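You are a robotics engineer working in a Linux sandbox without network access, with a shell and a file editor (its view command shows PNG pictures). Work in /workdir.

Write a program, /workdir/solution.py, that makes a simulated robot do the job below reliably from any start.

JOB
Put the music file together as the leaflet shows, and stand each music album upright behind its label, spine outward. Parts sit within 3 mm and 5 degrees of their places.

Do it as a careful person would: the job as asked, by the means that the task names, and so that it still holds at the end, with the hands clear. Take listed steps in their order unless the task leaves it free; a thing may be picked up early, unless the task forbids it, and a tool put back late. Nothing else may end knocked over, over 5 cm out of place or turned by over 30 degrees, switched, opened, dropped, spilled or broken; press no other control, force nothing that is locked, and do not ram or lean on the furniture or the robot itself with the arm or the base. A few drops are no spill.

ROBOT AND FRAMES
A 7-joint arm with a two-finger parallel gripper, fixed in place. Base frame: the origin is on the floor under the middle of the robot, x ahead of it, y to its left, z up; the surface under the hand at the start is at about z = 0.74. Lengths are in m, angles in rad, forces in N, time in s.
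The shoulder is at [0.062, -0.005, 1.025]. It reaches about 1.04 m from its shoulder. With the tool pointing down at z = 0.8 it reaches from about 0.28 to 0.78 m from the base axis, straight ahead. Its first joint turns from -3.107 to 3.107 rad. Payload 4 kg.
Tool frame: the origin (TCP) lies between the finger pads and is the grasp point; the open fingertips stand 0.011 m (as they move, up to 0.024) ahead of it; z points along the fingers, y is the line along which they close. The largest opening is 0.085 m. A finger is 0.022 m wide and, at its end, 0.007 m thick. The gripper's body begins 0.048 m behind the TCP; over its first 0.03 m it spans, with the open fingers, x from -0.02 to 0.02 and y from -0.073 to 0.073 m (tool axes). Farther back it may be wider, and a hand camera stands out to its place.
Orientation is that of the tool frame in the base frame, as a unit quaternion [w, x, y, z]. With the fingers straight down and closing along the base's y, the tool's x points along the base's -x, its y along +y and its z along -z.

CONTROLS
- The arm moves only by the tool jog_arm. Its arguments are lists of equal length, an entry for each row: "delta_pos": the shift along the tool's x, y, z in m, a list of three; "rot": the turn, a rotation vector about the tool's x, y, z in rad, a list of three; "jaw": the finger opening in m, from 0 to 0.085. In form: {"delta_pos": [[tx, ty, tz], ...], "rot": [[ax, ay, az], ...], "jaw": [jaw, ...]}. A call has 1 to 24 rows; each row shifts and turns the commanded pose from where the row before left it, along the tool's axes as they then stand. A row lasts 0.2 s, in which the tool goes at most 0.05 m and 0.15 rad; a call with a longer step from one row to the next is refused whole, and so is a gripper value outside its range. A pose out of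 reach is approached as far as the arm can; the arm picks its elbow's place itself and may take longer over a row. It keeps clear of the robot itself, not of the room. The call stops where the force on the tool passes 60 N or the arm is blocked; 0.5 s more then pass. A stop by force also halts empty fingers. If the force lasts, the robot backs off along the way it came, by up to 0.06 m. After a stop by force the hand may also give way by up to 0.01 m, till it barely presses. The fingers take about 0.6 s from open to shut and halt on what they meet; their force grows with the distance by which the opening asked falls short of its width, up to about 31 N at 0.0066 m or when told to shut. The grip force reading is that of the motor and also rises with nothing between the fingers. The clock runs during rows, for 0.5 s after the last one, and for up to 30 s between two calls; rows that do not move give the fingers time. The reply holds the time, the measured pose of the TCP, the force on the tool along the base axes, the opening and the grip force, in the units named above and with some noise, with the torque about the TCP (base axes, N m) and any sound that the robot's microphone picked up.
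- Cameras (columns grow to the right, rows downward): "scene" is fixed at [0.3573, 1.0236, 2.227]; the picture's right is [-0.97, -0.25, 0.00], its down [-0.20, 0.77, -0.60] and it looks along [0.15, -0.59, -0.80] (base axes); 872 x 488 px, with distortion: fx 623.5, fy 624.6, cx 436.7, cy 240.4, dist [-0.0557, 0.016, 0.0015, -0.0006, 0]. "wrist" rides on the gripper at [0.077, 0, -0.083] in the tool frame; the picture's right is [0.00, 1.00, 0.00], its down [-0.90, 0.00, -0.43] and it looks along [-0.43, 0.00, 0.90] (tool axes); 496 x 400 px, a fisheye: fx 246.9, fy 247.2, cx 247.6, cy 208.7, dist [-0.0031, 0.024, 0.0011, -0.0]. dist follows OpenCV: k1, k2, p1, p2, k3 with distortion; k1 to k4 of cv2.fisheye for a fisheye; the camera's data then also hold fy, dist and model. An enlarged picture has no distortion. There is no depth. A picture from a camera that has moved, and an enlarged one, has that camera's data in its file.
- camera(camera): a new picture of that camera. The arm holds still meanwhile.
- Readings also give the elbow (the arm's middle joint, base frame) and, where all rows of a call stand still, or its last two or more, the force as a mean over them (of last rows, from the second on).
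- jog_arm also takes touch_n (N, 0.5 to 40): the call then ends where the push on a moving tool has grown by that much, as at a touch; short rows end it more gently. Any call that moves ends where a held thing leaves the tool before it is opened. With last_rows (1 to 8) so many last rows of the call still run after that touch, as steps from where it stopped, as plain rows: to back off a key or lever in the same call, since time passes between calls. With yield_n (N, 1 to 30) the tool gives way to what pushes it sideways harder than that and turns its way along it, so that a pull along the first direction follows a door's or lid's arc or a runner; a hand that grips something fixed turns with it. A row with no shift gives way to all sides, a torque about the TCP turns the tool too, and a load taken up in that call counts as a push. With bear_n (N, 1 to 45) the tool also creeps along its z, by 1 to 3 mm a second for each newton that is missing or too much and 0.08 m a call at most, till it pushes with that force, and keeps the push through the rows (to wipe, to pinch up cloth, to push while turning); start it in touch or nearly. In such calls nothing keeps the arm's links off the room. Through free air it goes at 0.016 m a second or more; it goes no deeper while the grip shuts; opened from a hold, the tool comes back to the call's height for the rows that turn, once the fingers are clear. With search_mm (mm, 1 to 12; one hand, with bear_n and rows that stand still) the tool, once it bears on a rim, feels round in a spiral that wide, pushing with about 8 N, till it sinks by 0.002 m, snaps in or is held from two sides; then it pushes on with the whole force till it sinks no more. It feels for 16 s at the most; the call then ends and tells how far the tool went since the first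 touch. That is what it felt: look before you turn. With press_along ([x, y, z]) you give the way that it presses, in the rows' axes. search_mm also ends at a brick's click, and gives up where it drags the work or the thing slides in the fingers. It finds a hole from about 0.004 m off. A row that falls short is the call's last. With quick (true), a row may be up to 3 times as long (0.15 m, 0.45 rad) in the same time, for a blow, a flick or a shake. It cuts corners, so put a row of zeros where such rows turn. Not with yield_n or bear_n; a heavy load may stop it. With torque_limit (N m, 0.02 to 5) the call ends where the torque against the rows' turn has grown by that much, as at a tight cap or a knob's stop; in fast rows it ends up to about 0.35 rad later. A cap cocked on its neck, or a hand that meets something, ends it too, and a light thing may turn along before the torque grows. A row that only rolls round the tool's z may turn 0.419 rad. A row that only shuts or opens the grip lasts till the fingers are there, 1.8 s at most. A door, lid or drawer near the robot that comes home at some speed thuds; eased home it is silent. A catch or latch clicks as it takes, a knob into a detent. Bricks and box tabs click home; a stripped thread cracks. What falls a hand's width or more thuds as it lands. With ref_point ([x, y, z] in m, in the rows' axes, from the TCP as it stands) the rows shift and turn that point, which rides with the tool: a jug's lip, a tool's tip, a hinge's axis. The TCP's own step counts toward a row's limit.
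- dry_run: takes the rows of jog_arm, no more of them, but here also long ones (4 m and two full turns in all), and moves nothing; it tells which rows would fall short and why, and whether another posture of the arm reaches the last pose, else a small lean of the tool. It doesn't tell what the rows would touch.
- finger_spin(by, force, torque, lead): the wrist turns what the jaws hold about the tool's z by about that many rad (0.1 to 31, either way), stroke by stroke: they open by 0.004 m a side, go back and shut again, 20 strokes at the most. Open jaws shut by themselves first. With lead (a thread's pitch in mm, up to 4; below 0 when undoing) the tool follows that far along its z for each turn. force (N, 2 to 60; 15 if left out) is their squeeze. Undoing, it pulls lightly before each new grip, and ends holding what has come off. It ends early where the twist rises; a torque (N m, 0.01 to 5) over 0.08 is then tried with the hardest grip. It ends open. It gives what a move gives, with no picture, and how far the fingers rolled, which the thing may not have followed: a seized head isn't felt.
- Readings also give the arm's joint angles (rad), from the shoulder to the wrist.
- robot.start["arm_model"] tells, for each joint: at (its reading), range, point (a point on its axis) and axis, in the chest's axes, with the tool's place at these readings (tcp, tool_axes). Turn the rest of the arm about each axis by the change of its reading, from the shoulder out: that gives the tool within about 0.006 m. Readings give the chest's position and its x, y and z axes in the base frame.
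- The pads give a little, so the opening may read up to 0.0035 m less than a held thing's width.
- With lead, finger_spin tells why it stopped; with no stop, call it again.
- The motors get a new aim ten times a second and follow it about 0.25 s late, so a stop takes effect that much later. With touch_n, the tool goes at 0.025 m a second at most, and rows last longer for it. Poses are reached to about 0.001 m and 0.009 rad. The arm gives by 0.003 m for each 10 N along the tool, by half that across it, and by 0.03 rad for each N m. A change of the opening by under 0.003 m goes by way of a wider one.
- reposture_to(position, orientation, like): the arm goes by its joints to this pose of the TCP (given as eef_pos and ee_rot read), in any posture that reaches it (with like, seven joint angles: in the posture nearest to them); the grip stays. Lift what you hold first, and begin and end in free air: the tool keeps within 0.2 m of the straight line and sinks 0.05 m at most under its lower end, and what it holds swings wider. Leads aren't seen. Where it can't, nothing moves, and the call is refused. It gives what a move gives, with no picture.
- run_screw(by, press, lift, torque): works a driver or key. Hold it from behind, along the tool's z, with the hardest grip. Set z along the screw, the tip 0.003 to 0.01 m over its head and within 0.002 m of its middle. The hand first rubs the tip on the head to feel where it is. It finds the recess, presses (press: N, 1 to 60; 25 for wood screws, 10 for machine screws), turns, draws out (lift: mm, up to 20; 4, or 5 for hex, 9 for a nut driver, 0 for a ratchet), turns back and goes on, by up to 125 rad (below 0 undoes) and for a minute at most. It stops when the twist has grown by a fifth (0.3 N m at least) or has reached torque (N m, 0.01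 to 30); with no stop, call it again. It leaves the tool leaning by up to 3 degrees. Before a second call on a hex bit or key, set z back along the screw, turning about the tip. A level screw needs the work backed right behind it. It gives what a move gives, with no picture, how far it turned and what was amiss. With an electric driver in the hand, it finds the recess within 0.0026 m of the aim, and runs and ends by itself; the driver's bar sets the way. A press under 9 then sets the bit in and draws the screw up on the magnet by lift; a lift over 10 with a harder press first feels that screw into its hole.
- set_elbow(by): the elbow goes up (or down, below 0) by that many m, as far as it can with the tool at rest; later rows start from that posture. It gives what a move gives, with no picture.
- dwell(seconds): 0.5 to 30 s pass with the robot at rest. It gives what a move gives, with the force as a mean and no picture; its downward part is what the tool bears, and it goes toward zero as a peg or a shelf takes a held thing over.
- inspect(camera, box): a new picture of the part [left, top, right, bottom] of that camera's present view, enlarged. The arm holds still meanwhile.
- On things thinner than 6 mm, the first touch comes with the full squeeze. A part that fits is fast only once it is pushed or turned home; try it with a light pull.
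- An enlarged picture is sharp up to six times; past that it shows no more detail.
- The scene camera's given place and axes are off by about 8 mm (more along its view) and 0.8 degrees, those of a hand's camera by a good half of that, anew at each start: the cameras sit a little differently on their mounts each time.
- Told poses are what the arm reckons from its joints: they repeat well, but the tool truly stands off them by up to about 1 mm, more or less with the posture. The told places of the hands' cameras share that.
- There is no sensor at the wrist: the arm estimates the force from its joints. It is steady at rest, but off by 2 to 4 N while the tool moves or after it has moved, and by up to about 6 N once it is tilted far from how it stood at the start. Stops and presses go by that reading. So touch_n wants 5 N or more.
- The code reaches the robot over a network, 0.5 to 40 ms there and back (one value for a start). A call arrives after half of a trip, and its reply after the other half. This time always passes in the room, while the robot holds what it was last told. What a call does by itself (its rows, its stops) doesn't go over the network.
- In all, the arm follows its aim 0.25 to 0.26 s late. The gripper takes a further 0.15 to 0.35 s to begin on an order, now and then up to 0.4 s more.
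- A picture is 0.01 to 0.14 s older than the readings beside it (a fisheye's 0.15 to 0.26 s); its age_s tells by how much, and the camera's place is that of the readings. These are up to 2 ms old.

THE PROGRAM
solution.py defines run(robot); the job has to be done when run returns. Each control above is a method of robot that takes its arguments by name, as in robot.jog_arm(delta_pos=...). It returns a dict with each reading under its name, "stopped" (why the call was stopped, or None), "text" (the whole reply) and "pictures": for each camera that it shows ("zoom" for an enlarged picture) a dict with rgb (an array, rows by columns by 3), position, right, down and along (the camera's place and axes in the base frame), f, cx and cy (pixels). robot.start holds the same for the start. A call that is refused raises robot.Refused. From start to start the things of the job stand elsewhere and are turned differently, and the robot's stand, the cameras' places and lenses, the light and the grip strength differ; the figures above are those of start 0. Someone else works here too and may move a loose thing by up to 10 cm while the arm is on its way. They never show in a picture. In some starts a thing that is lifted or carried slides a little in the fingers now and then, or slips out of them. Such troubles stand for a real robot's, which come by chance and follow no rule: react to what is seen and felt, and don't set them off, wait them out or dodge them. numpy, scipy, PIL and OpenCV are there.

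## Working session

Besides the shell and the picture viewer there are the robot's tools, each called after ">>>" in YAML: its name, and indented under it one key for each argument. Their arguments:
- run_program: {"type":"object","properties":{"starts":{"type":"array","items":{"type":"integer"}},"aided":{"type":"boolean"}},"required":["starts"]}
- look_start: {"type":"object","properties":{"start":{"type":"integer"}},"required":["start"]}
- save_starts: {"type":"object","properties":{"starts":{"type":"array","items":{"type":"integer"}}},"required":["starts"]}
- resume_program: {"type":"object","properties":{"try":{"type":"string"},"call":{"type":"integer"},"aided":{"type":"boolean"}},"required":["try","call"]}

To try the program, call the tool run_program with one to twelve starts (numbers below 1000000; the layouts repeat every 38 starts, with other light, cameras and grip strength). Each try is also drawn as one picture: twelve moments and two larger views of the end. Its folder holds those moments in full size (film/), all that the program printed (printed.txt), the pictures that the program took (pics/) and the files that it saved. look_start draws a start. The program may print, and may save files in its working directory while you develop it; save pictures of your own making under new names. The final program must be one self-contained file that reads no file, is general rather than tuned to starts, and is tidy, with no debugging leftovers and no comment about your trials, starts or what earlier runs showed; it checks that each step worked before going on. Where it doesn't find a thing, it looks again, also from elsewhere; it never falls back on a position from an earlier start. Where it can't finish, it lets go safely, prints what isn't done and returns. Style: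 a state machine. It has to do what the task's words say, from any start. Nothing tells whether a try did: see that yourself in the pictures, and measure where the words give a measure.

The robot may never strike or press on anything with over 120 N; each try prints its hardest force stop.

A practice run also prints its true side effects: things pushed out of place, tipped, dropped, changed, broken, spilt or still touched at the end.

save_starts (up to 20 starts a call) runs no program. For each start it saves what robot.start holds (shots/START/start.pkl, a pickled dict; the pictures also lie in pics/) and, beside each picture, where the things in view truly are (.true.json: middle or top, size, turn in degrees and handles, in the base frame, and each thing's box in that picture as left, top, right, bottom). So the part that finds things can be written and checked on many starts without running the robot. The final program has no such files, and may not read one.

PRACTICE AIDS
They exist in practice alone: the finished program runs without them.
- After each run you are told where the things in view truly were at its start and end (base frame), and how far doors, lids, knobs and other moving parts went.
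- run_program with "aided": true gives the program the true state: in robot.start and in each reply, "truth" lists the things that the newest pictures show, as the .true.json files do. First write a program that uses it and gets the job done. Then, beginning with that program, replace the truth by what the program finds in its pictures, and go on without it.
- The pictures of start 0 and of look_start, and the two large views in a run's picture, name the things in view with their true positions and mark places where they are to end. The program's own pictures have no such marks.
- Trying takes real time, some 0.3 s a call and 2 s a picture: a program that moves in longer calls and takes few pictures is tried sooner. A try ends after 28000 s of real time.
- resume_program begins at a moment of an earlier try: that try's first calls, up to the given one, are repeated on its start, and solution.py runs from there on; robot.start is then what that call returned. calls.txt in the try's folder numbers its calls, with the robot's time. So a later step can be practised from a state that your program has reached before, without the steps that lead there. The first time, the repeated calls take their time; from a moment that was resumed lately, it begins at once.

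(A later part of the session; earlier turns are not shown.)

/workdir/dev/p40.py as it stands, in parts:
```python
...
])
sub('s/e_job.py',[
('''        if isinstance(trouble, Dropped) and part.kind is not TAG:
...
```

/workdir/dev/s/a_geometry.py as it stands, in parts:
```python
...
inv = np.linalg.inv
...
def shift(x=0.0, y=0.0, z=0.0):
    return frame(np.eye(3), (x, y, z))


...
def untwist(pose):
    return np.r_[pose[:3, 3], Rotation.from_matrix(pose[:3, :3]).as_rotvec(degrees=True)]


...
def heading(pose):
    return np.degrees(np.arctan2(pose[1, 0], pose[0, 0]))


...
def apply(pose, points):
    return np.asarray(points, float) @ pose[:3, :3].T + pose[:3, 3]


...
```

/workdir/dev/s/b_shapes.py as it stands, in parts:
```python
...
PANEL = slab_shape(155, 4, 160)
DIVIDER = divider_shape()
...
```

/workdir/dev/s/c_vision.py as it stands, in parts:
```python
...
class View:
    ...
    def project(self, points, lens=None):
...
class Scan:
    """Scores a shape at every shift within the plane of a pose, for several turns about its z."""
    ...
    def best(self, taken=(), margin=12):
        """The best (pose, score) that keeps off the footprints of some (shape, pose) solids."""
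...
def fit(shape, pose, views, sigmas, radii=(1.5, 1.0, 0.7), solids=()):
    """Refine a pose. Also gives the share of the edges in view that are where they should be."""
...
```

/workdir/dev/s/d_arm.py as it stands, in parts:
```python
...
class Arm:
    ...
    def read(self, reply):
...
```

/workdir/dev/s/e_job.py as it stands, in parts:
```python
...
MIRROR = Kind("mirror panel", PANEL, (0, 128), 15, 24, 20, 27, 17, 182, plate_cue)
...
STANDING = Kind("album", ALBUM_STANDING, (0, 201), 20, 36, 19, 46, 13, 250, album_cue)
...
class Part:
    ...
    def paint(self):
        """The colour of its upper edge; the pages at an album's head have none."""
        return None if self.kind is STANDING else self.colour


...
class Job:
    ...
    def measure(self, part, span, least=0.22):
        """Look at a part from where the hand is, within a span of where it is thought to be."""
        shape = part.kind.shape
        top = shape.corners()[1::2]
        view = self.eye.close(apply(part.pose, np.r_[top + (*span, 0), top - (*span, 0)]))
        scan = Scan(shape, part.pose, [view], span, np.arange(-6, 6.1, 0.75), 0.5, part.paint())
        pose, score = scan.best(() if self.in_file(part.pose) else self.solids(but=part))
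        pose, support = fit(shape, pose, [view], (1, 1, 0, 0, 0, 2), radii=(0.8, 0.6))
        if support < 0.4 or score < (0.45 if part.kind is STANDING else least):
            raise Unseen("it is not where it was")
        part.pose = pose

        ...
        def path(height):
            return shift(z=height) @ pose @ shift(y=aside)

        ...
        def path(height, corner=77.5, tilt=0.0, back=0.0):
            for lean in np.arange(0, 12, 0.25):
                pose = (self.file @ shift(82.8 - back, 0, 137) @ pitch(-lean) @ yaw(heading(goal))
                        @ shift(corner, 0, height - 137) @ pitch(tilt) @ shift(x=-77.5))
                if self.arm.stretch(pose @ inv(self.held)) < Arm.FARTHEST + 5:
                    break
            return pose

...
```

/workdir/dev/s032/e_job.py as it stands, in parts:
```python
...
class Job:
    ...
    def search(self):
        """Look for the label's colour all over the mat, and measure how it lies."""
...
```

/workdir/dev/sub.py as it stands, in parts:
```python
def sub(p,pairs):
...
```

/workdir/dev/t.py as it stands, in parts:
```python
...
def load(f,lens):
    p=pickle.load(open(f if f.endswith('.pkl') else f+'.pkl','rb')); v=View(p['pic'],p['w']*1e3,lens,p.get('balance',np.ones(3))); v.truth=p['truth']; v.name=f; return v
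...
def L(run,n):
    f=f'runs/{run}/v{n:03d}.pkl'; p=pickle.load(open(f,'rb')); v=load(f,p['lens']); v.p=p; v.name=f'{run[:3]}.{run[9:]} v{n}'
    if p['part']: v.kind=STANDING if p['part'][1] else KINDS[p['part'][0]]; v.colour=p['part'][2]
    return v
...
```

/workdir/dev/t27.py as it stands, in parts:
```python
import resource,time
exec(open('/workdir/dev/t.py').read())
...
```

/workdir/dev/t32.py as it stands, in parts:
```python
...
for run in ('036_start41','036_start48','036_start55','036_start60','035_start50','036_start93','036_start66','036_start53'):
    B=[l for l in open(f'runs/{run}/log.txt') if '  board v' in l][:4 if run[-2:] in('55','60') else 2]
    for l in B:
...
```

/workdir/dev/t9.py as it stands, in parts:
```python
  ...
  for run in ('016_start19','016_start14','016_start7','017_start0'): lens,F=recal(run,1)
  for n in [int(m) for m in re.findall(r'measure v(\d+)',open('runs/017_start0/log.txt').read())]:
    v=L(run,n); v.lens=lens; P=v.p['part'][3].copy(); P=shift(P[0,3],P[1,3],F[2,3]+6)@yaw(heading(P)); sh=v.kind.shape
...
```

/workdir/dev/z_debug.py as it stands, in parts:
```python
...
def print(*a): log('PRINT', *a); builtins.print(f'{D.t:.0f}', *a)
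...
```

View /workdir/pics/a.png

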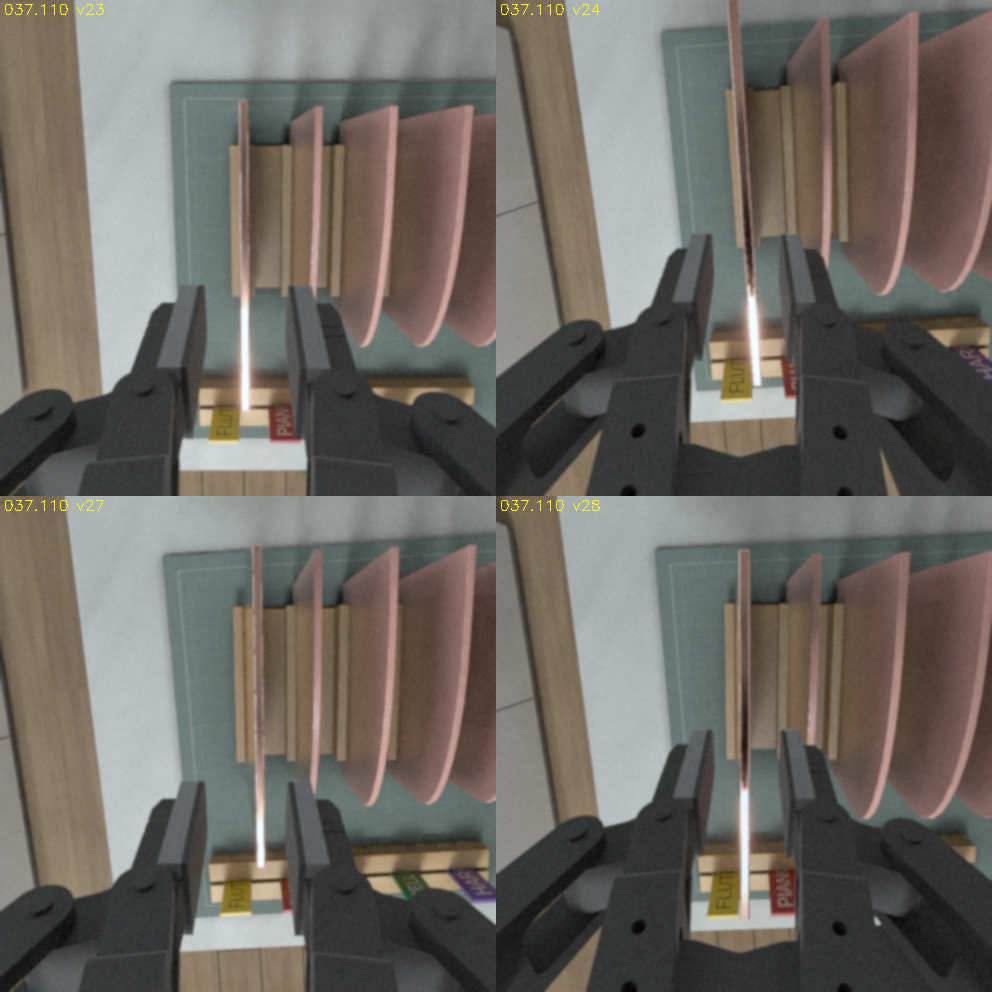

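```bash
cd /workdir; cat dev/s/b_shapes.py; sed -n 260,330p dev/s/c_vision.py
```

```text
# ---------------------------------------------------------------- what the things look like

class Shape:
    """Edge samples of a thing's top faces, the boxes that it fills and where its colour shows.

    The origin is in the middle of the foot. A flat part has its length along x and z up.
    """

    def __init__(self, size, pale=False):
        self.size, self.pale = np.array(size, float), pale
        self.points, self.along, self.inward = (np.zeros((0, 3)) for _ in range(3))
        self.groups, self.boxes = [], np.zeros((0, 2, 3))
        self.painted, self.bare = np.zeros((0, 3)), np.zeros((0, 3))
        self.ends = [self.size * (0.5, 0, 1)]       # what the camera sees of it while it is held

    def edge(self, start, end, inward, count, group=None):
        self.groups += [group or str(inward)] * count
        start, end = np.array(start, float), np.array(end, float)
        steps = (np.arange(count)[:, None] + 1) / (count + 1)
        self.points = np.r_[self.points, start + (end - start) * steps]
        self.along = np.r_[self.along, [(end - start) / norm(end - start)] * count]
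        self.inward = np.r_[self.inward, [inward] * count]

    def block(self, xs, ys, top, sides="", foot=0.0, spacing=7.0, least=2):
        """A box; sides names the edges of its top face that show, in capitals the upper ones."""
        (x0, x1), (y0, y1) = sorted(xs), sorted(ys)
        self.boxes = np.r_[self.boxes, [[(x0, y0, foot), (x1, y1, top)]]]
        rims = {"x": ((x0, y0), (x0, y1), (1, 0, 0)), "X": ((x1, y0), (x1, y1), (-1, 0, 0)),
                "y": ((x0, y0), (x1, y0), (0, 1, 0)), "Y": ((x0, y1), (x1, y1), (0, -1, 0))}
        for start, end, inward in (rims[side] for side in sides):
            count = max(least, int(norm(np.subtract(start, end)) / spacing))
            self.edge((*start, top), (*end, top), inward, count)

    def shoulder(self, front, length, low, high, ys):
        """A wall whose top rises from its front end along a quarter of an ellipse."""
        angles = np.linspace(0, np.pi / 2, 15)
        curve = np.c_[front + length * (1 - np.cos(angles)), low + (high - low) * np.sin(angles)]
        for index, ((x0, z0), (x1, z1)) in enumerate(zip(curve, curve[1:])):
            self.block((x0, x1), ys, z0)
            if index > 2:
                self.edge((x0, min(ys), z0), (x1, min(ys), z1), (0, 1, 0), 1)
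                self.edge((x0, max(ys), z0), (x1, max(ys), z1), (0, -1, 0), 1)

    def ending(self, x, z, slope=0.0):
        """More samples on both sides of a flat part's top edge, just short of its end at x."""
        inner = (x - np.sign(x) * 7, z + 7 * slope)
        for side in (-1, 1):
            y = side * self.size[1] / 2
            self.edge((x, y, z), (inner[0], y, inner[1]), (0, -side, 0), 2, f"ending {x}")

    def framed(self):
        """A flat part with samples on its front, rear and bottom edges as well."""
        shape, (x, y, _) = copy.deepcopy(self), self.size / 2
        front, rear = self.boxes[0, 1, 2], self.size[2]
        for side in (-y, y):
            shape.edge((-x, side, 0), (-x, side, front), (1, 0, 0), int(front / 10))
            shape.edge((x, side, 0), (x, side, rear), (-1, 0, 0), int(rear / 10))
            shape.edge((-x, side, 0), (x, side, 0), (0, 0, 1), 14)
        return shape

    def corners(self):
        low, high = self.boxes[:, 0].min(0), self.boxes[:, 1].max(0)
        return np.array(list(itertools.product(*zip(low, high))))

    def covers(self, points, margin=0.0):
        """Which points lie within the shape, or within a margin round it."""
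        low, high = self.boxes[:, 0] - margin, self.boxes[:, 1] + margin
        return ((points[:, None] >= low) & (points[:, None] <= high)).all(2).any(1)

    def skin(self, count):
        """Points strewn over a flat part's faces and front edge, each with its area as a vector."""
        length, thickness, height = self.size
        x, z = (np.arange(count)[:, None] * (0.754878, 0.569840) % 1 * (length, height)).T
        sides, front = np.arange(count) % 2 * 2 - 1, np.linspace(0, self.boxes[0, 1, 2], count // 20)
        points = np.r_[np.c_[x - length / 2, sides * thickness / 2, z], [(-length / 2, 0, z) for z in front]]
        areas = np.r_[np.outer(sides, (0, 2 * length * height / count, 0)),
                      [(-thickness * front[1], 0, 0)] * len(front)]
        return points[self.covers(points)], areas[self.covers(points)]


def slab_shape(length, thickness, height):
    shape = Shape((length, thickness, height))
    shape.block((-length / 2, length / 2), (-thickness / 2, thickness / 2), height, "xXyY",
                spacing=length / 14, least=4)
    shape.ending(-length / 2, height)
    shape.ending(length / 2, height)
    shape.painted = np.array([(x * length, 0, height) for x in np.linspace(-0.45, 0.45, 10)])
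    shape.bare = np.array([(x, 0, height) for x in (-length / 2 - 6, length / 2 + 6)])
    return shape


def label_shape():
    shape = slab_shape(24, 3, 62)
    shape.painted = np.array([(x, 0, z) for x in (-10, -4, 4, 10) for z in (60, 44, 24)])
    shape.bare = np.array([(x, 0, z) for x in (-17, 17) for z in (60, 44)])
    shape.ends = [(12, 0, 0), (-12, 0, 62)]
    return shape


def divider_shape():
    shape = Shape((157, 4, 125))
    shape.shoulder(-78.5, 103, 75, 125, (-2, 2))
    shape.block((24.5, 78.5), (-2, 2), 125, "XyY", spacing=9, least=4)
    shape.edge((-75.7, -2, 87), (-75.7, 2, 87), (1, 0, 0), 3)
    shape.ending(-75.7, 87, slope=1.5)
    shape.ending(78.5, 125)
    shape.painted = np.array([(x, 0, 125) for x in np.linspace(10, 74, 8)])
    shape.bare = np.array([(85, 0, 125)])
    return shape


def file_shape():
    shape = Shape((180, 166, 141), pale=True)
    shape.block((-82.9, -77.9), (-76, 76), 87, "xX")
    shape.block((-90, -82.9), (-83, 83), 48)
    shape.block((85.3, 90.3), (-72, 72), 60, "xX")
    for y in DIVIDER_SLOTS:
        for side in (-1, 1):
            shape.block((-77.9, -72), (y + 2.5 * side, y + 5.5 * side), 85, "XyY")
            shape.block((68.3, 80.3), (y + 2.5 * side, y + 5.5 * side), 60, "xyY")
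        shape.block((-90, -87.2), (y - 6.2, y + 6.2), 80, "xXyY", foot=48)
    for side in (-1, 1):
        wall = (78 * side, 83 * side)
        shape.block((-90, -84), (74 * side, 83 * side), 80)
        shape.shoulder(-84, 118.5, 84, 141, wall)
        shape.block((34.5, 90.3), wall, 141, "XyY")
        for rail in ((75.3, 80.3), (85.3, 90.3)):
            shape.block(rail, (73 * side, 78 * side), 137, "xX")
    return shape


def rack_shape():
    shape = Shape((120, 179.2, 31), pale=True)
    shape.block((-60, 60), (-89.6, 89.6), 6)
    for y, side in itertools.product(range(-80, 81, 40), (-1, 1)):
        shape.block((-60, 60), (y + 2.4 * side, y + 9.6 * side), 31, "xXyY", spacing=15)
    return shape


def book_block_shape():
    shape = Shape((150, 214, 51), pale=True)
    shape.block((-75, 75), (-107, 107), 6)
    for y in np.arange(-103.5, 104, 23):
        shape.block((-75, 75), (y - 3.5, y + 3.5), 51, "xXyY", spacing=15)
    return shape


def off_mat_shape():
    shape = Shape((6000, 6000, 0))
    for xs, ys in (((-3000, -205), (-3000, 3000)), ((160, 3000), (-3000, 3000)),
                   ((-205, 160), (430, 3000)), ((-205, 160), (-3000, -430))):
        shape.block(xs, ys, 0, foot=-5)
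    return shape


DIVIDER_SLOTS = (-48, -16, 16, 48)
COMPARTMENTS = (64, 32, 0, -32, -64)
FILE = file_shape()
PANEL = slab_shape(155, 4, 160)
DIVIDER = divider_shape()
LABEL = label_shape()
ALBUM_LYING = slab_shape(210, 14, 148)
ALBUM_STANDING = slab_shape(148, 14, 210)
RACK = rack_shape()
BOOK_BLOCK = book_block_shape()
OFF_MAT = off_mat_shape()           # round the file; wood out there is coloured like the plates
STRIP = slab_shape(48, 36, 14)      # the piece of the label strip round one label's foot

# Hue, its spread, and the least and the most saturation.
COLOURS = {"red": (0, 12, 0.5, 1), "yellow": (48, 8, 0.55, 1), "green": (127, 20, 0.36, 1),
           "blue": (220, 16, 0.42, 1), "purple": (268, 20, 0.35, 1),
           "pink": (10, 14, 0.18, 0.5), "copper": (14, 16, 0.15, 0.8)}
ALBUM_COLOURS = ("red", "yellow", "green", "blue", "purple")


        return view.project(apply(pose, np.add(end, offset)) - drops[:, None] * (0, 0, 1))

    def colours(steps, side):
        return view.sample(tip[:, None] + back[:, None] * steps[:, None] + across[:, None] * side)

    def contrast(a, b):
        difference = norm(a - b, axis=-1)
        return difference / (difference + 20)

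    def stripe(steps):
        half = shape.size[1] / 2
        sides = [np.max([contrast(colours(steps, side * inner), colours(steps, side * (half + 1.3)))
                         for inner in (0, half - 0.5)], 0) for side in (-1, 1)]
        return (np.minimum(*sides) * (likeness(colours(steps, 0), colour) if colour else 1)).mean(1)

    tip = pixels((0, 0, 0))
    across, back = pixels((0, 1, 0)) - tip, pixels(back) - tip
    back /= norm(back, axis=1, keepdims=True)
    near, far = np.linspace(0.4, 1.4, 4), np.linspace(1.5, 6, 6)
    stops = [np.maximum(stripe(steps) - stripe(-steps) + 0.15, 0)
             for steps in (part * norm(across, axis=1).mean() for part in (near, far))]
    cut = np.mean([contrast(colours(np.array([2.0]), side), colours(np.array([-2.0]), side))[:, 0]
                   for side in np.array([-0.2, 0, 0.2]) * shape.size[1]], 0)
    return cut * np.sqrt(stops[0] * stops[1]) * view.contains(tip)


def plate_cue(shape, pose, view, drops, colour):
    """For each drop, how clearly a plate's top edge ends where its far corner would be."""
    evidence = end_evidence(shape, pose, view, drops, shape.ends[0], (-1, 0, 0), None)
    return (evidence + maximum_filter1d(evidence, 13)) / 2


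def label_cue(shape, pose, view, drops, colour):
    """For each drop, how clearly a label's lit face lies between its shaded top and its foot."""
    blur = 1.3      # the step in brightness shows this much too high
    points = apply(pose, shape.size * (0.5, 0, 1)) - (drops[:, None] - blur) * (0, 0, 1)
    tip = view.project(points)
    across, down = (view.project(points + way) - tip for way in (pose[:3, 1], (0, 0, -1)))
    down *= (norm(across, axis=1) / norm(down, axis=1))[:, None]
    face, top = (view.sample(tip[:, None] + side * down[:, None] * np.linspace(0.4, 2, 6)[:, None])
                 for side in (1, -1))
    lit, shaded = face.max(2).mean(1), top.max(2).mean(1)
    head = likeness(face, colour).mean(1) * np.maximum(lit - shaded, 0) / (lit + 10)
    foot = end_evidence(shape, pose, view, drops, shape.ends[0], (0, 0, 1), colour)
    return head * (0.3 + maximum_filter1d(foot, 41))


def album_cue(shape, pose, view, drops, colour):
    """For each drop, how well the width at which an album's top face would show fits its edges."""
    length, width, top = shape.size
    x, _, height = apply(inv(pose), view.camera()[:3, 3]) - (0, 0, top)
    xs, ys = np.linspace(18, min(length / 2 - 10, x + 22), 24), np.arange(-13, 13, 0.1)
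    points = np.stack(np.broadcast_arrays(xs[:, None], ys, top), -1)
    middles = np.arange(-2.5, 2.6, 0.05)[:, None]
    half = (width - 0.2) / 2 * height / (height + drops)
    best = np.zeros(len(drops))
    for turn in np.arange(-1, 1.1, 0.25):
        colours = view.sample(view.project(apply(pose @ yaw(turn), points)))
        slope = np.quantile(norm(colours[:, 4:] - colours[:, :-4], axis=2), 0.25, 0)
        left, right = (np.interp(middles + side * half, ys[2:-2], slope / (slope + 100))
                       for side in (-1, 1))
        best = np.maximum(best, np.sqrt(left * right).max(0))
    return best


def find_colour(views, colour, places, allowed):
    """The place of a grid round which the views agree best on a colour, and how well they do."""
    shares = np.sort([likeness(view.sample(view.project(places)), colour) for view in views], 0)
    score = uniform_filter(shares[:2].mean(0) * allowed, (5, 5, 1))
    index = np.unravel_index(score.argmax(), score.shape)
    return places[index], score[index]
```

```bash
cd /workdir; cat > dev/t41.py <<'EOF'
exec(open('/workdir/dev/t.py').read())
import re
cases=[]
for d in sorted(glob.glob('runs/03[2-7]_start*')):
    if not os.path.exists(d+'/log.txt'): continue
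    lines=open(d+'/log.txt').read().split('\n')
    for i,l in enumerate(lines):
        if 'LOCATE copper' in l:
            vs=[int(re.search(r'measure v(\d+)',m).group(1)) for m in lines[i+1:i+3] if 'measure v' in m]
            if len(vs)==2: cases.append((d[5:],vs))
            break
print(len(cases))
pickle.dump(cases,open('dev/x/panel_cases.pk','wb'))
ims=[]
for run,vs in cases[-12:]:
    for n in vs:
        v=L(run,n); P=v.p['part'][3]
        # rectified strip of the top face
        xs,ys=np.mgrid[100:-100:-0.25,14:-14:-0.25]
        pts=apply(P,np.stack([xs,ys,np.full(xs.shape,160.)],-1))
        flat=cv2.remap(v.image,np.float32(v.project(pts)),None,cv2.INTER_LINEAR)
        im=(255*(flat[...,::-1].clip(0,255)/255)**0.75).astype(np.uint8).copy()
        cv2.putText(im,f'{run[-3:]}.{n}',(3,14),0,0.5,(0,255,255),1)
        ims.append(im)
cv2.imwrite('pics/a.png',np.vstack([np.hstack(ims[:12]),np.hstack(ims[12:])]))
EOF
python3 dev/t41.py
```

```text
41
```

View /workdir/pics/a.png

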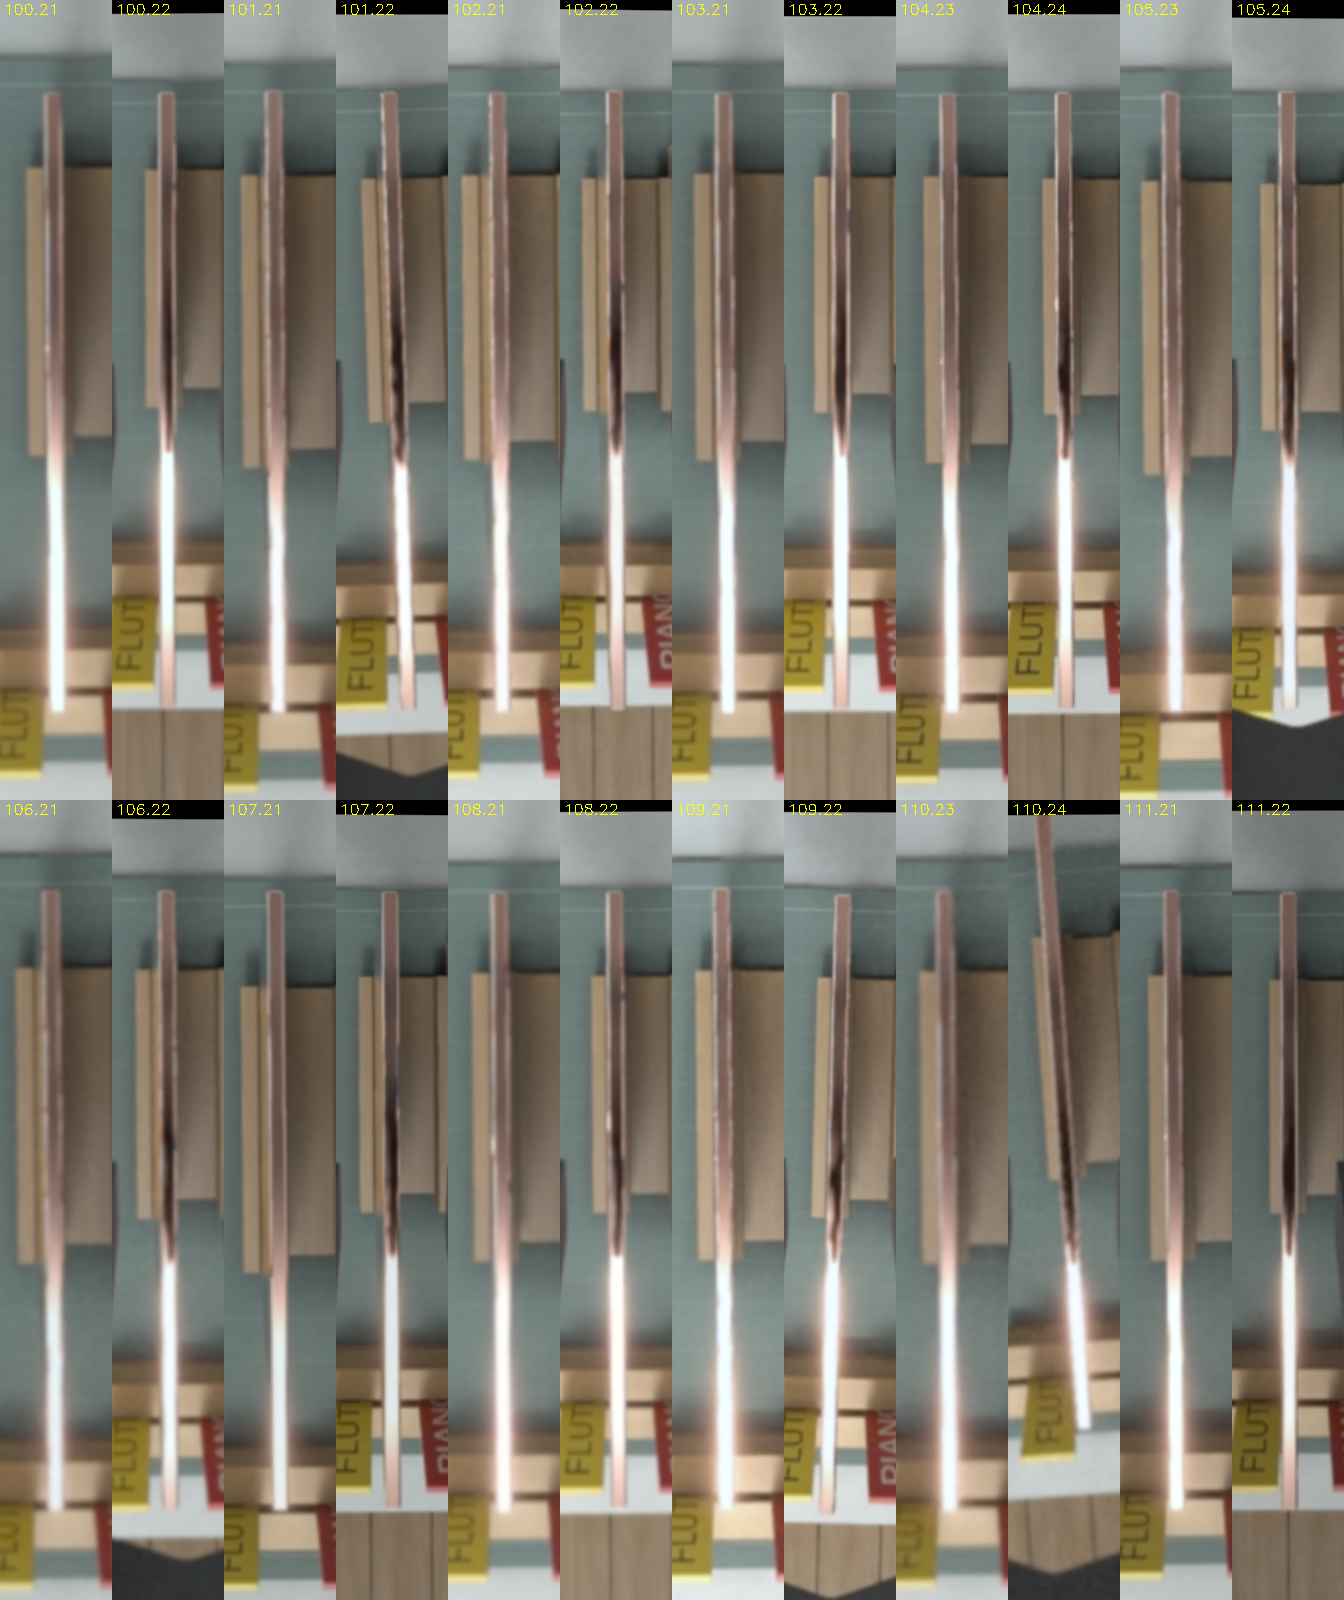

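```bash
cd /workdir; cat > dev/t42.py <<'EOF'
exec(open('/workdir/dev/t.py').read())
cases=pickle.load(open('dev/x/panel_cases.pk','rb'))
like0=likeness
def like1(rgb,colour):
    return np.maximum(like0(rgb,colour), np.clip((np.min(rgb,-1)-215)/15,0,1))
for run,vs in cases[::2]+cases[-2:-1]:
    out=run
    v=L(run,vs[0]); P0=v.p['part'][3]; F=v.p['file']; v2=L(run,vs[1])
    for name,col,lk in (('old','copper',like0),('none',None,like0),('glare','copper',like1)):
        likeness=lk
        sc=Scan(PANEL,P0,[v],(22,14),np.arange(-6,6.1,.75),.5,col); P,s=sc.best()
        P,su=fit(PANEL,P,[v],(1,1,0,0,0,2),radii=(.8,.6))
        sc=Scan(PANEL,P,[v2],(3,3),np.arange(-6,6.1,.75),.5,col); Q,s2=sc.best()
        Q,su2=fit(PANEL,Q,[v2],(1,1,0,0,0,2),radii=(.8,.6))
        out+=f' | {name} {heading(P):5.1f} {s:.2f} {su:.2f} > {Q[0,3]%50:4.1f} {Q[1,3]%50:4.1f} {heading(Q):5.1f} {s2:.2f} {su2:.2f}'
    print(out,flush=True)
EOF
time python3 dev/t42.py
```

```text
032_start61 | old   1.3 0.43 0.64 > 34.6 37.8  -0.7 0.39 0.82 | none  -0.4 0.65 0.98 > 36.2 36.8  -0.2 0.51 0.88 | glare  -0.4 0.52 0.98 > 36.2 36.8  -0.2 0.46 0.88
032_start63 | old  -0.3 0.47 0.93 > 36.7 39.3  -1.1 0.42 0.72 | none   0.2 0.65 0.84 > 36.7 37.6  -0.1 0.50 0.93 | glare  -0.3 0.47 0.93 > 36.7 39.3  -1.1 0.42 0.72
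032_start65 | old   0.4 0.44 0.73 > 35.1 36.5   0.1 0.37 0.88 | none  -0.2 0.69 0.93 > 35.1 36.6  -0.1 0.50 0.84 | glare  -0.2 0.58 0.93 > 35.1 36.9  -0.3 0.44 0.78
032_start67 | old  -0.6 0.46 0.98 > 36.7 37.7  -2.1 0.46 0.68 | none  -0.6 0.73 0.98 > 36.6 36.2  -0.5 0.68 0.89 | glare  -0.6 0.73 0.98 > 36.6 36.2  -0.5 0.64 0.89
032_start70 | old  -0.5 0.42 0.95 > 38.0 39.1  -1.9 0.37 0.64 | none  -0.5 0.66 0.95 > 35.9 37.1  -0.5 0.59 0.89 | glare  -0.5 0.66 0.95 > 35.9 37.1  -0.5 0.46 0.89
032_start88 | old   0.5 0.43 0.66 > 34.2 35.0   0.5 0.39 0.68 | none  -0.3 0.60 0.84 > 34.2 35.6  -0.5 0.53 0.88 | glare  -0.3 0.52 0.84 > 34.2 35.6  -0.5 0.49 0.88
035_start46 | old  -0.5 0.42 1.00 > 35.0 34.7   1.2 0.38 0.64 | none  -0.5 0.66 1.00 > 35.0 36.2  -0.7 0.51 0.86 | glare  -0.5 0.66 1.00 > 35.0 36.2  -0.7 0.50 0.86
035_start53 | old  -0.4 0.41 0.98 > 36.3 38.9  -1.9 0.39 0.62 | none  -0.4 0.68 0.98 > 36.3 37.1  -0.4 0.50 0.97 | glare  -0.4 0.57 0.98 > 36.3 37.1  -0.4 0.45 0.97
035_start93 | old  -0.3 0.37 0.98 > 34.5 38.9  -1.1 0.41 0.69 | none  -0.0 0.62 0.98 > 34.4 38.0   0.1 0.51 0.86 | glare  -0.3 0.58 0.98 > 37.5 37.4  -0.4 0.49 0.89
036_start46 | old  -0.5 0.42 0.98 > 35.0 34.4   1.3 0.39 0.58 | none  -0.5 0.65 0.98 > 35.0 35.9  -0.5 0.54 0.84 | glare  -0.5 0.65 0.98 > 35.0 35.9  -0.5 0.54 0.84
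036_start50 | old  -4.2 0.39 0.66 > 14.3 37.3  -3.8 0.28 0.56 | none  -0.3 0.67 0.98 > 36.1 36.4  -0.2 0.66 0.95 | glare  -0.3 0.58 0.98 > 36.1 36.4  -0.2 0.62 0.95
036_start55 | old   0.0 0.47 0.98 > 35.1 36.0   0.1 0.48 0.86 | none   0.0 0.73 0.98 > 35.1 36.0   0.1 0.66 0.86 | glare   0.0 0.73 0.98 > 35.1 36.0   0.1 0.62 0.86
036_start60 | old  -0.4 0.44 0.84 > 36.1 38.0  -1.4 0.38 0.71 | none  -0.4 0.69 0.84 > 36.1 36.4  -0.2 0.48 0.76 | glare  -0.4 0.61 0.84 > 36.1 36.4  -0.2 0.44 0.76
036_start66 | old   0.2 0.47 0.86 > 36.6 36.5  -0.3 0.50 0.91 | none  -0.4 0.66 0.98 > 36.6 36.3  -0.2 0.70 0.91 | glare  -0.4 0.65 0.98 > 36.6 36.3  -0.2 0.64 0.91
036_start93 | old  -0.3 0.41 1.00 > 34.8 38.9  -1.1 0.42 0.67 | none  -0.3 0.67 1.00 > 34.8 37.7  -0.2 0.51 0.78 | glare  -0.3 0.64 1.00 > 37.2 37.4  -0.3 0.49 0.84
037_start101 | old  -1.9 0.42 0.48 > 35.1 37.8  -1.3 0.39 0.71 | none  -0.5 0.65 0.93 > 36.0 36.1  -0.4 0.48 0.91 | glare  -0.5 0.56 0.93 > 35.1 36.6  -0.4 0.43 0.82
037_start103 | old  -0.2 0.44 1.00 > 34.6 36.7  -0.2 0.44 0.93 | none  -0.2 0.69 1.00 > 34.6 36.7  -0.2 0.60 0.93 | glare  -0.2 0.69 1.00 > 34.6 36.7  -0.2 0.60 0.93
037_start105 | old  -0.3 0.44 0.98 > 33.4 38.3  -1.8 0.35 0.75 | none  -0.3 0.69 0.98 > 33.4 36.3  -0.2 0.48 0.94 | glare  -0.3 0.60 0.98 > 33.5 36.8  -0.2 0.38 0.94
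037_start107 | old  -0.3 0.45 0.95 > 36.4 37.3   0.1 0.41 0.90 | none  -0.3 0.71 0.95 > 36.4 37.1  -0.2 0.58 0.82 | glare  -0.3 0.56 0.95 > 36.4 37.5  -0.2 0.42 0.80
037_start109 | old   1.4 0.39 0.59 > 38.0 34.8   1.3 0.40 0.69 | none  -0.5 0.65 0.95 > 35.8 36.2  -0.1 0.50 0.82 | glare  -0.5 0.61 0.95 > 35.8 36.2  -0.1 0.45 0.82
037_start111 | old  -0.1 0.42 0.93 > 35.0 36.4   1.3 0.41 0.53 | none  -0.1 0.66 0.93 > 35.2 37.6  -0.1 0.58 0.78 | glare  -0.1 0.66 0.93 > 35.3 37.7   0.0 0.52 0.78
037_start110 | old  -4.0 0.34 0.59 > 13.3 36.9  -3.9 0.25 0.50 | none  -0.4 0.63 0.91 > 35.1 35.9  -0.4 0.65 0.93 | glare  -0.4 0.53 0.91 > 35.1 35.9  -0.4 0.63 0.93
real	0m4.569s
user	0m4.461s
sys	0m0.137s
```

```bash
cd /workdir; cat > dev/t43.py <<'EOF'
exec(open('/workdir/dev/t.py').read())
import re
for d in sorted(glob.glob('runs/037_start*')):
    lines=open(d+'/log.txt').read().split('\n'); run=d[5:]; out=run
    i=next((i for i,l in enumerate(lines) if 'LOCATE pink' in l),None)
    if i is None: continue
    n=int(re.search(r'measure v(\d+)',lines[i+1]).group(1))
    v=L(run,n); P0=v.p['part'][3]
    for dy in (0,40):
        P,s=Scan(PANEL,P0@shift(y=dy),[v],(22,14),np.arange(-6,6.1,.75),.5,None).best()
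        P,su=fit(PANEL,P,[v],(1,1,0,0,0,2),radii=(.8,.6)); out+=f' false{dy} {s:.2f} {su:.2f}'
    # dividers with and without colour
    v2=L(run,n+1)
    for col in ('pink',None):
        P,s=Scan(DIVIDER,P0,[v],(22,14),np.arange(-6,6.1,.75),.5,col).best(); P,su=fit(DIVIDER,P,[v],(1,1,0,0,0,2),radii=(.8,.6))
        Q,s2=Scan(DIVIDER,P,[v2],(3,3),np.arange(-6,6.1,.75),.5,col).best(); Q,su2=fit(DIVIDER,Q,[v2],(1,1,0,0,0,2),radii=(.8,.6))
        out+=f' | {col} {Q[0,3]%50:4.1f} {Q[1,3]%50:4.1f} {heading(Q):5.1f} {s2:.2f} {su2:.2f}'
    l=next(l for l in lines if 'verify copper' in l); n=int(re.search(r' v(\d+)',l).group(1))
    views=[L(run,n-1),L(run,n)]; p=views[1].p; goal=p['file']@p['parts'][0][3]
    for col in ('copper',None):
        scans=[Scan(PANEL,goal@shift(z=dz),views,(4,14),(-2,-1,0,1,2),.75,col) for dz in (0,3,7,12,18,26)]
        g=sorted((s.best() for s in scans),key=lambda f:-f[1])[:3]
        fits=[(*fit(PANEL,a,views,(2,2,2,0,.5,1),radii=(1,.8)),s) for a,s in g]
        P,su,s=max(fits,key=lambda f:f[1]+f[2]/2)
        out+=f' | {col} {np.round(untwist(inv(goal)@P)[:3],1)} {s:.2f} {su:.2f}'
    print(out,flush=True)
EOF
time python3 dev/t43.py
```

```text
037_start100 false0 0.53 0.55 false40 0.37 1.00 | pink 34.9 47.7  -0.3 0.58 0.88 | None 34.9 47.7  -0.3 0.58 0.88 | copper [ 1.4  0.1 -0.5] 0.44 0.83 | None [ 1.3  0.1 -0.7] 0.52 0.91
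037_start101 false0 0.47 0.81 false40 0.33 0.71 | pink 36.2 48.9  -0.3 0.56 0.95 | None 36.2 48.9  -0.3 0.56 0.95 | copper [ 0.4 -0.  -1.4] 0.42 0.87 | None [ 0.4 -0.  -1.4] 0.51 0.87
037_start102 false0 0.50 0.59 false40 0.36 1.00 | pink 37.2 49.6  -0.4 0.64 0.73 | None 37.2 49.6  -0.4 0.64 0.73 | copper [ 0.1 -0.4 -0.6] 0.43 0.92 | None [ 0.1 -0.4 -0.6] 0.53 0.92
037_start103 false0 0.56 0.55 false40 0.36 0.50 | pink 34.3 47.5  -0.4 0.63 0.94 | None 34.3 47.5  -0.4 0.63 0.94 | copper [ 1.1 -0.  -0.7] 0.46 0.95 | None [ 1.1 -0.  -0.7] 0.56 0.95
037_start104 false0 0.55 0.64 false40 0.32 0.46 | pink 34.9 47.7   0.6 0.63 0.88 | None 34.9 47.7   0.6 0.63 0.88 | copper [ 0.1  0.3 -0.8] 0.43 0.99 | None [ 0.1  0.3 -0.8] 0.53 0.99
037_start105 false0 0.51 0.88 false40 0.30 0.54 | pink 33.8 46.9  -0.5 0.52 0.88 | None 33.8 46.9  -0.5 0.52 0.88 | copper [ 0.4  0.6 -0.5] 0.40 0.99 | None [ 0.4  0.6 -0.5] 0.48 0.99
037_start106 false0 0.47 0.65 false40 0.37 1.00 | pink 34.5 47.1  -0.5 0.50 0.84 | None 34.5 47.1  -0.5 0.50 0.84 | copper [ 0.8 -0.3 -1.2] 0.38 0.79 | None [ 0.8 -0.2 -0.7] 0.45 0.83
037_start108 false0 0.55 0.57 false40 0.35 1.00 | pink 35.7 46.1  -0.5 0.65 0.98 | None 35.7 46.1  -0.5 0.65 0.98 | copper [-0.7 -0.9 -1.6] 0.43 0.92 | None [-0.7 -0.9 -1.6] 0.53 0.92
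037_start109 false0 0.49 0.74 false40 0.34 0.54 | pink 35.9 48.7   0.1 0.66 0.98 | None 35.9 48.7   0.1 0.66 0.98 | copper [-0.3  1.  -0.7] 0.42 0.87 | None [-0.3  1.  -0.7] 0.51 0.87
037_start110 false0 0.45 0.78 false40 0.36 1.00 | pink 37.8 45.1  -2.7 0.57 0.94 | None 37.8 45.1  -2.7 0.57 0.94 | copper [0.7 0.2 0.9] 0.29 0.96 | None [0.6 0.2 0.8] 0.41 0.96
037_start111 false0 0.49 0.59 false40 0.31 0.48 | pink 35.7  0.1   0.4 0.60 0.92 | None 35.7  0.1   0.4 0.60 0.92 | copper [-0.1 -0.7 -0.8] 0.43 0.89 | None [-0.1 -0.7 -0.8] 0.52 0.89
real	0m8.783s
user	0m8.903s
sys	0m0.064s
```

```bash
cd /workdir/dev; python3 - <<'EOF'
from sub import sub
sub('s/e_job.py',[
('''        scan = Scan(shape, part.pose, [view], span, np.arange(-6, 6.1, 0.75), 0.5, part.paint())
''','''        paint = None if part.kind is MIRROR else part.paint()       # from above, a mirror's edge glares
        scan = Scan(shape, part.pose, [view], span, np.arange(-6, 6.1, 0.75), 0.5, paint)
'''),
('''score < (0.45 if part.kind is STANDING else least):''','''score < (least if paint else 0.43):'''),
])
EOF
cd /workdir; dev/build.sh
```

```text
2204 solution.py
```

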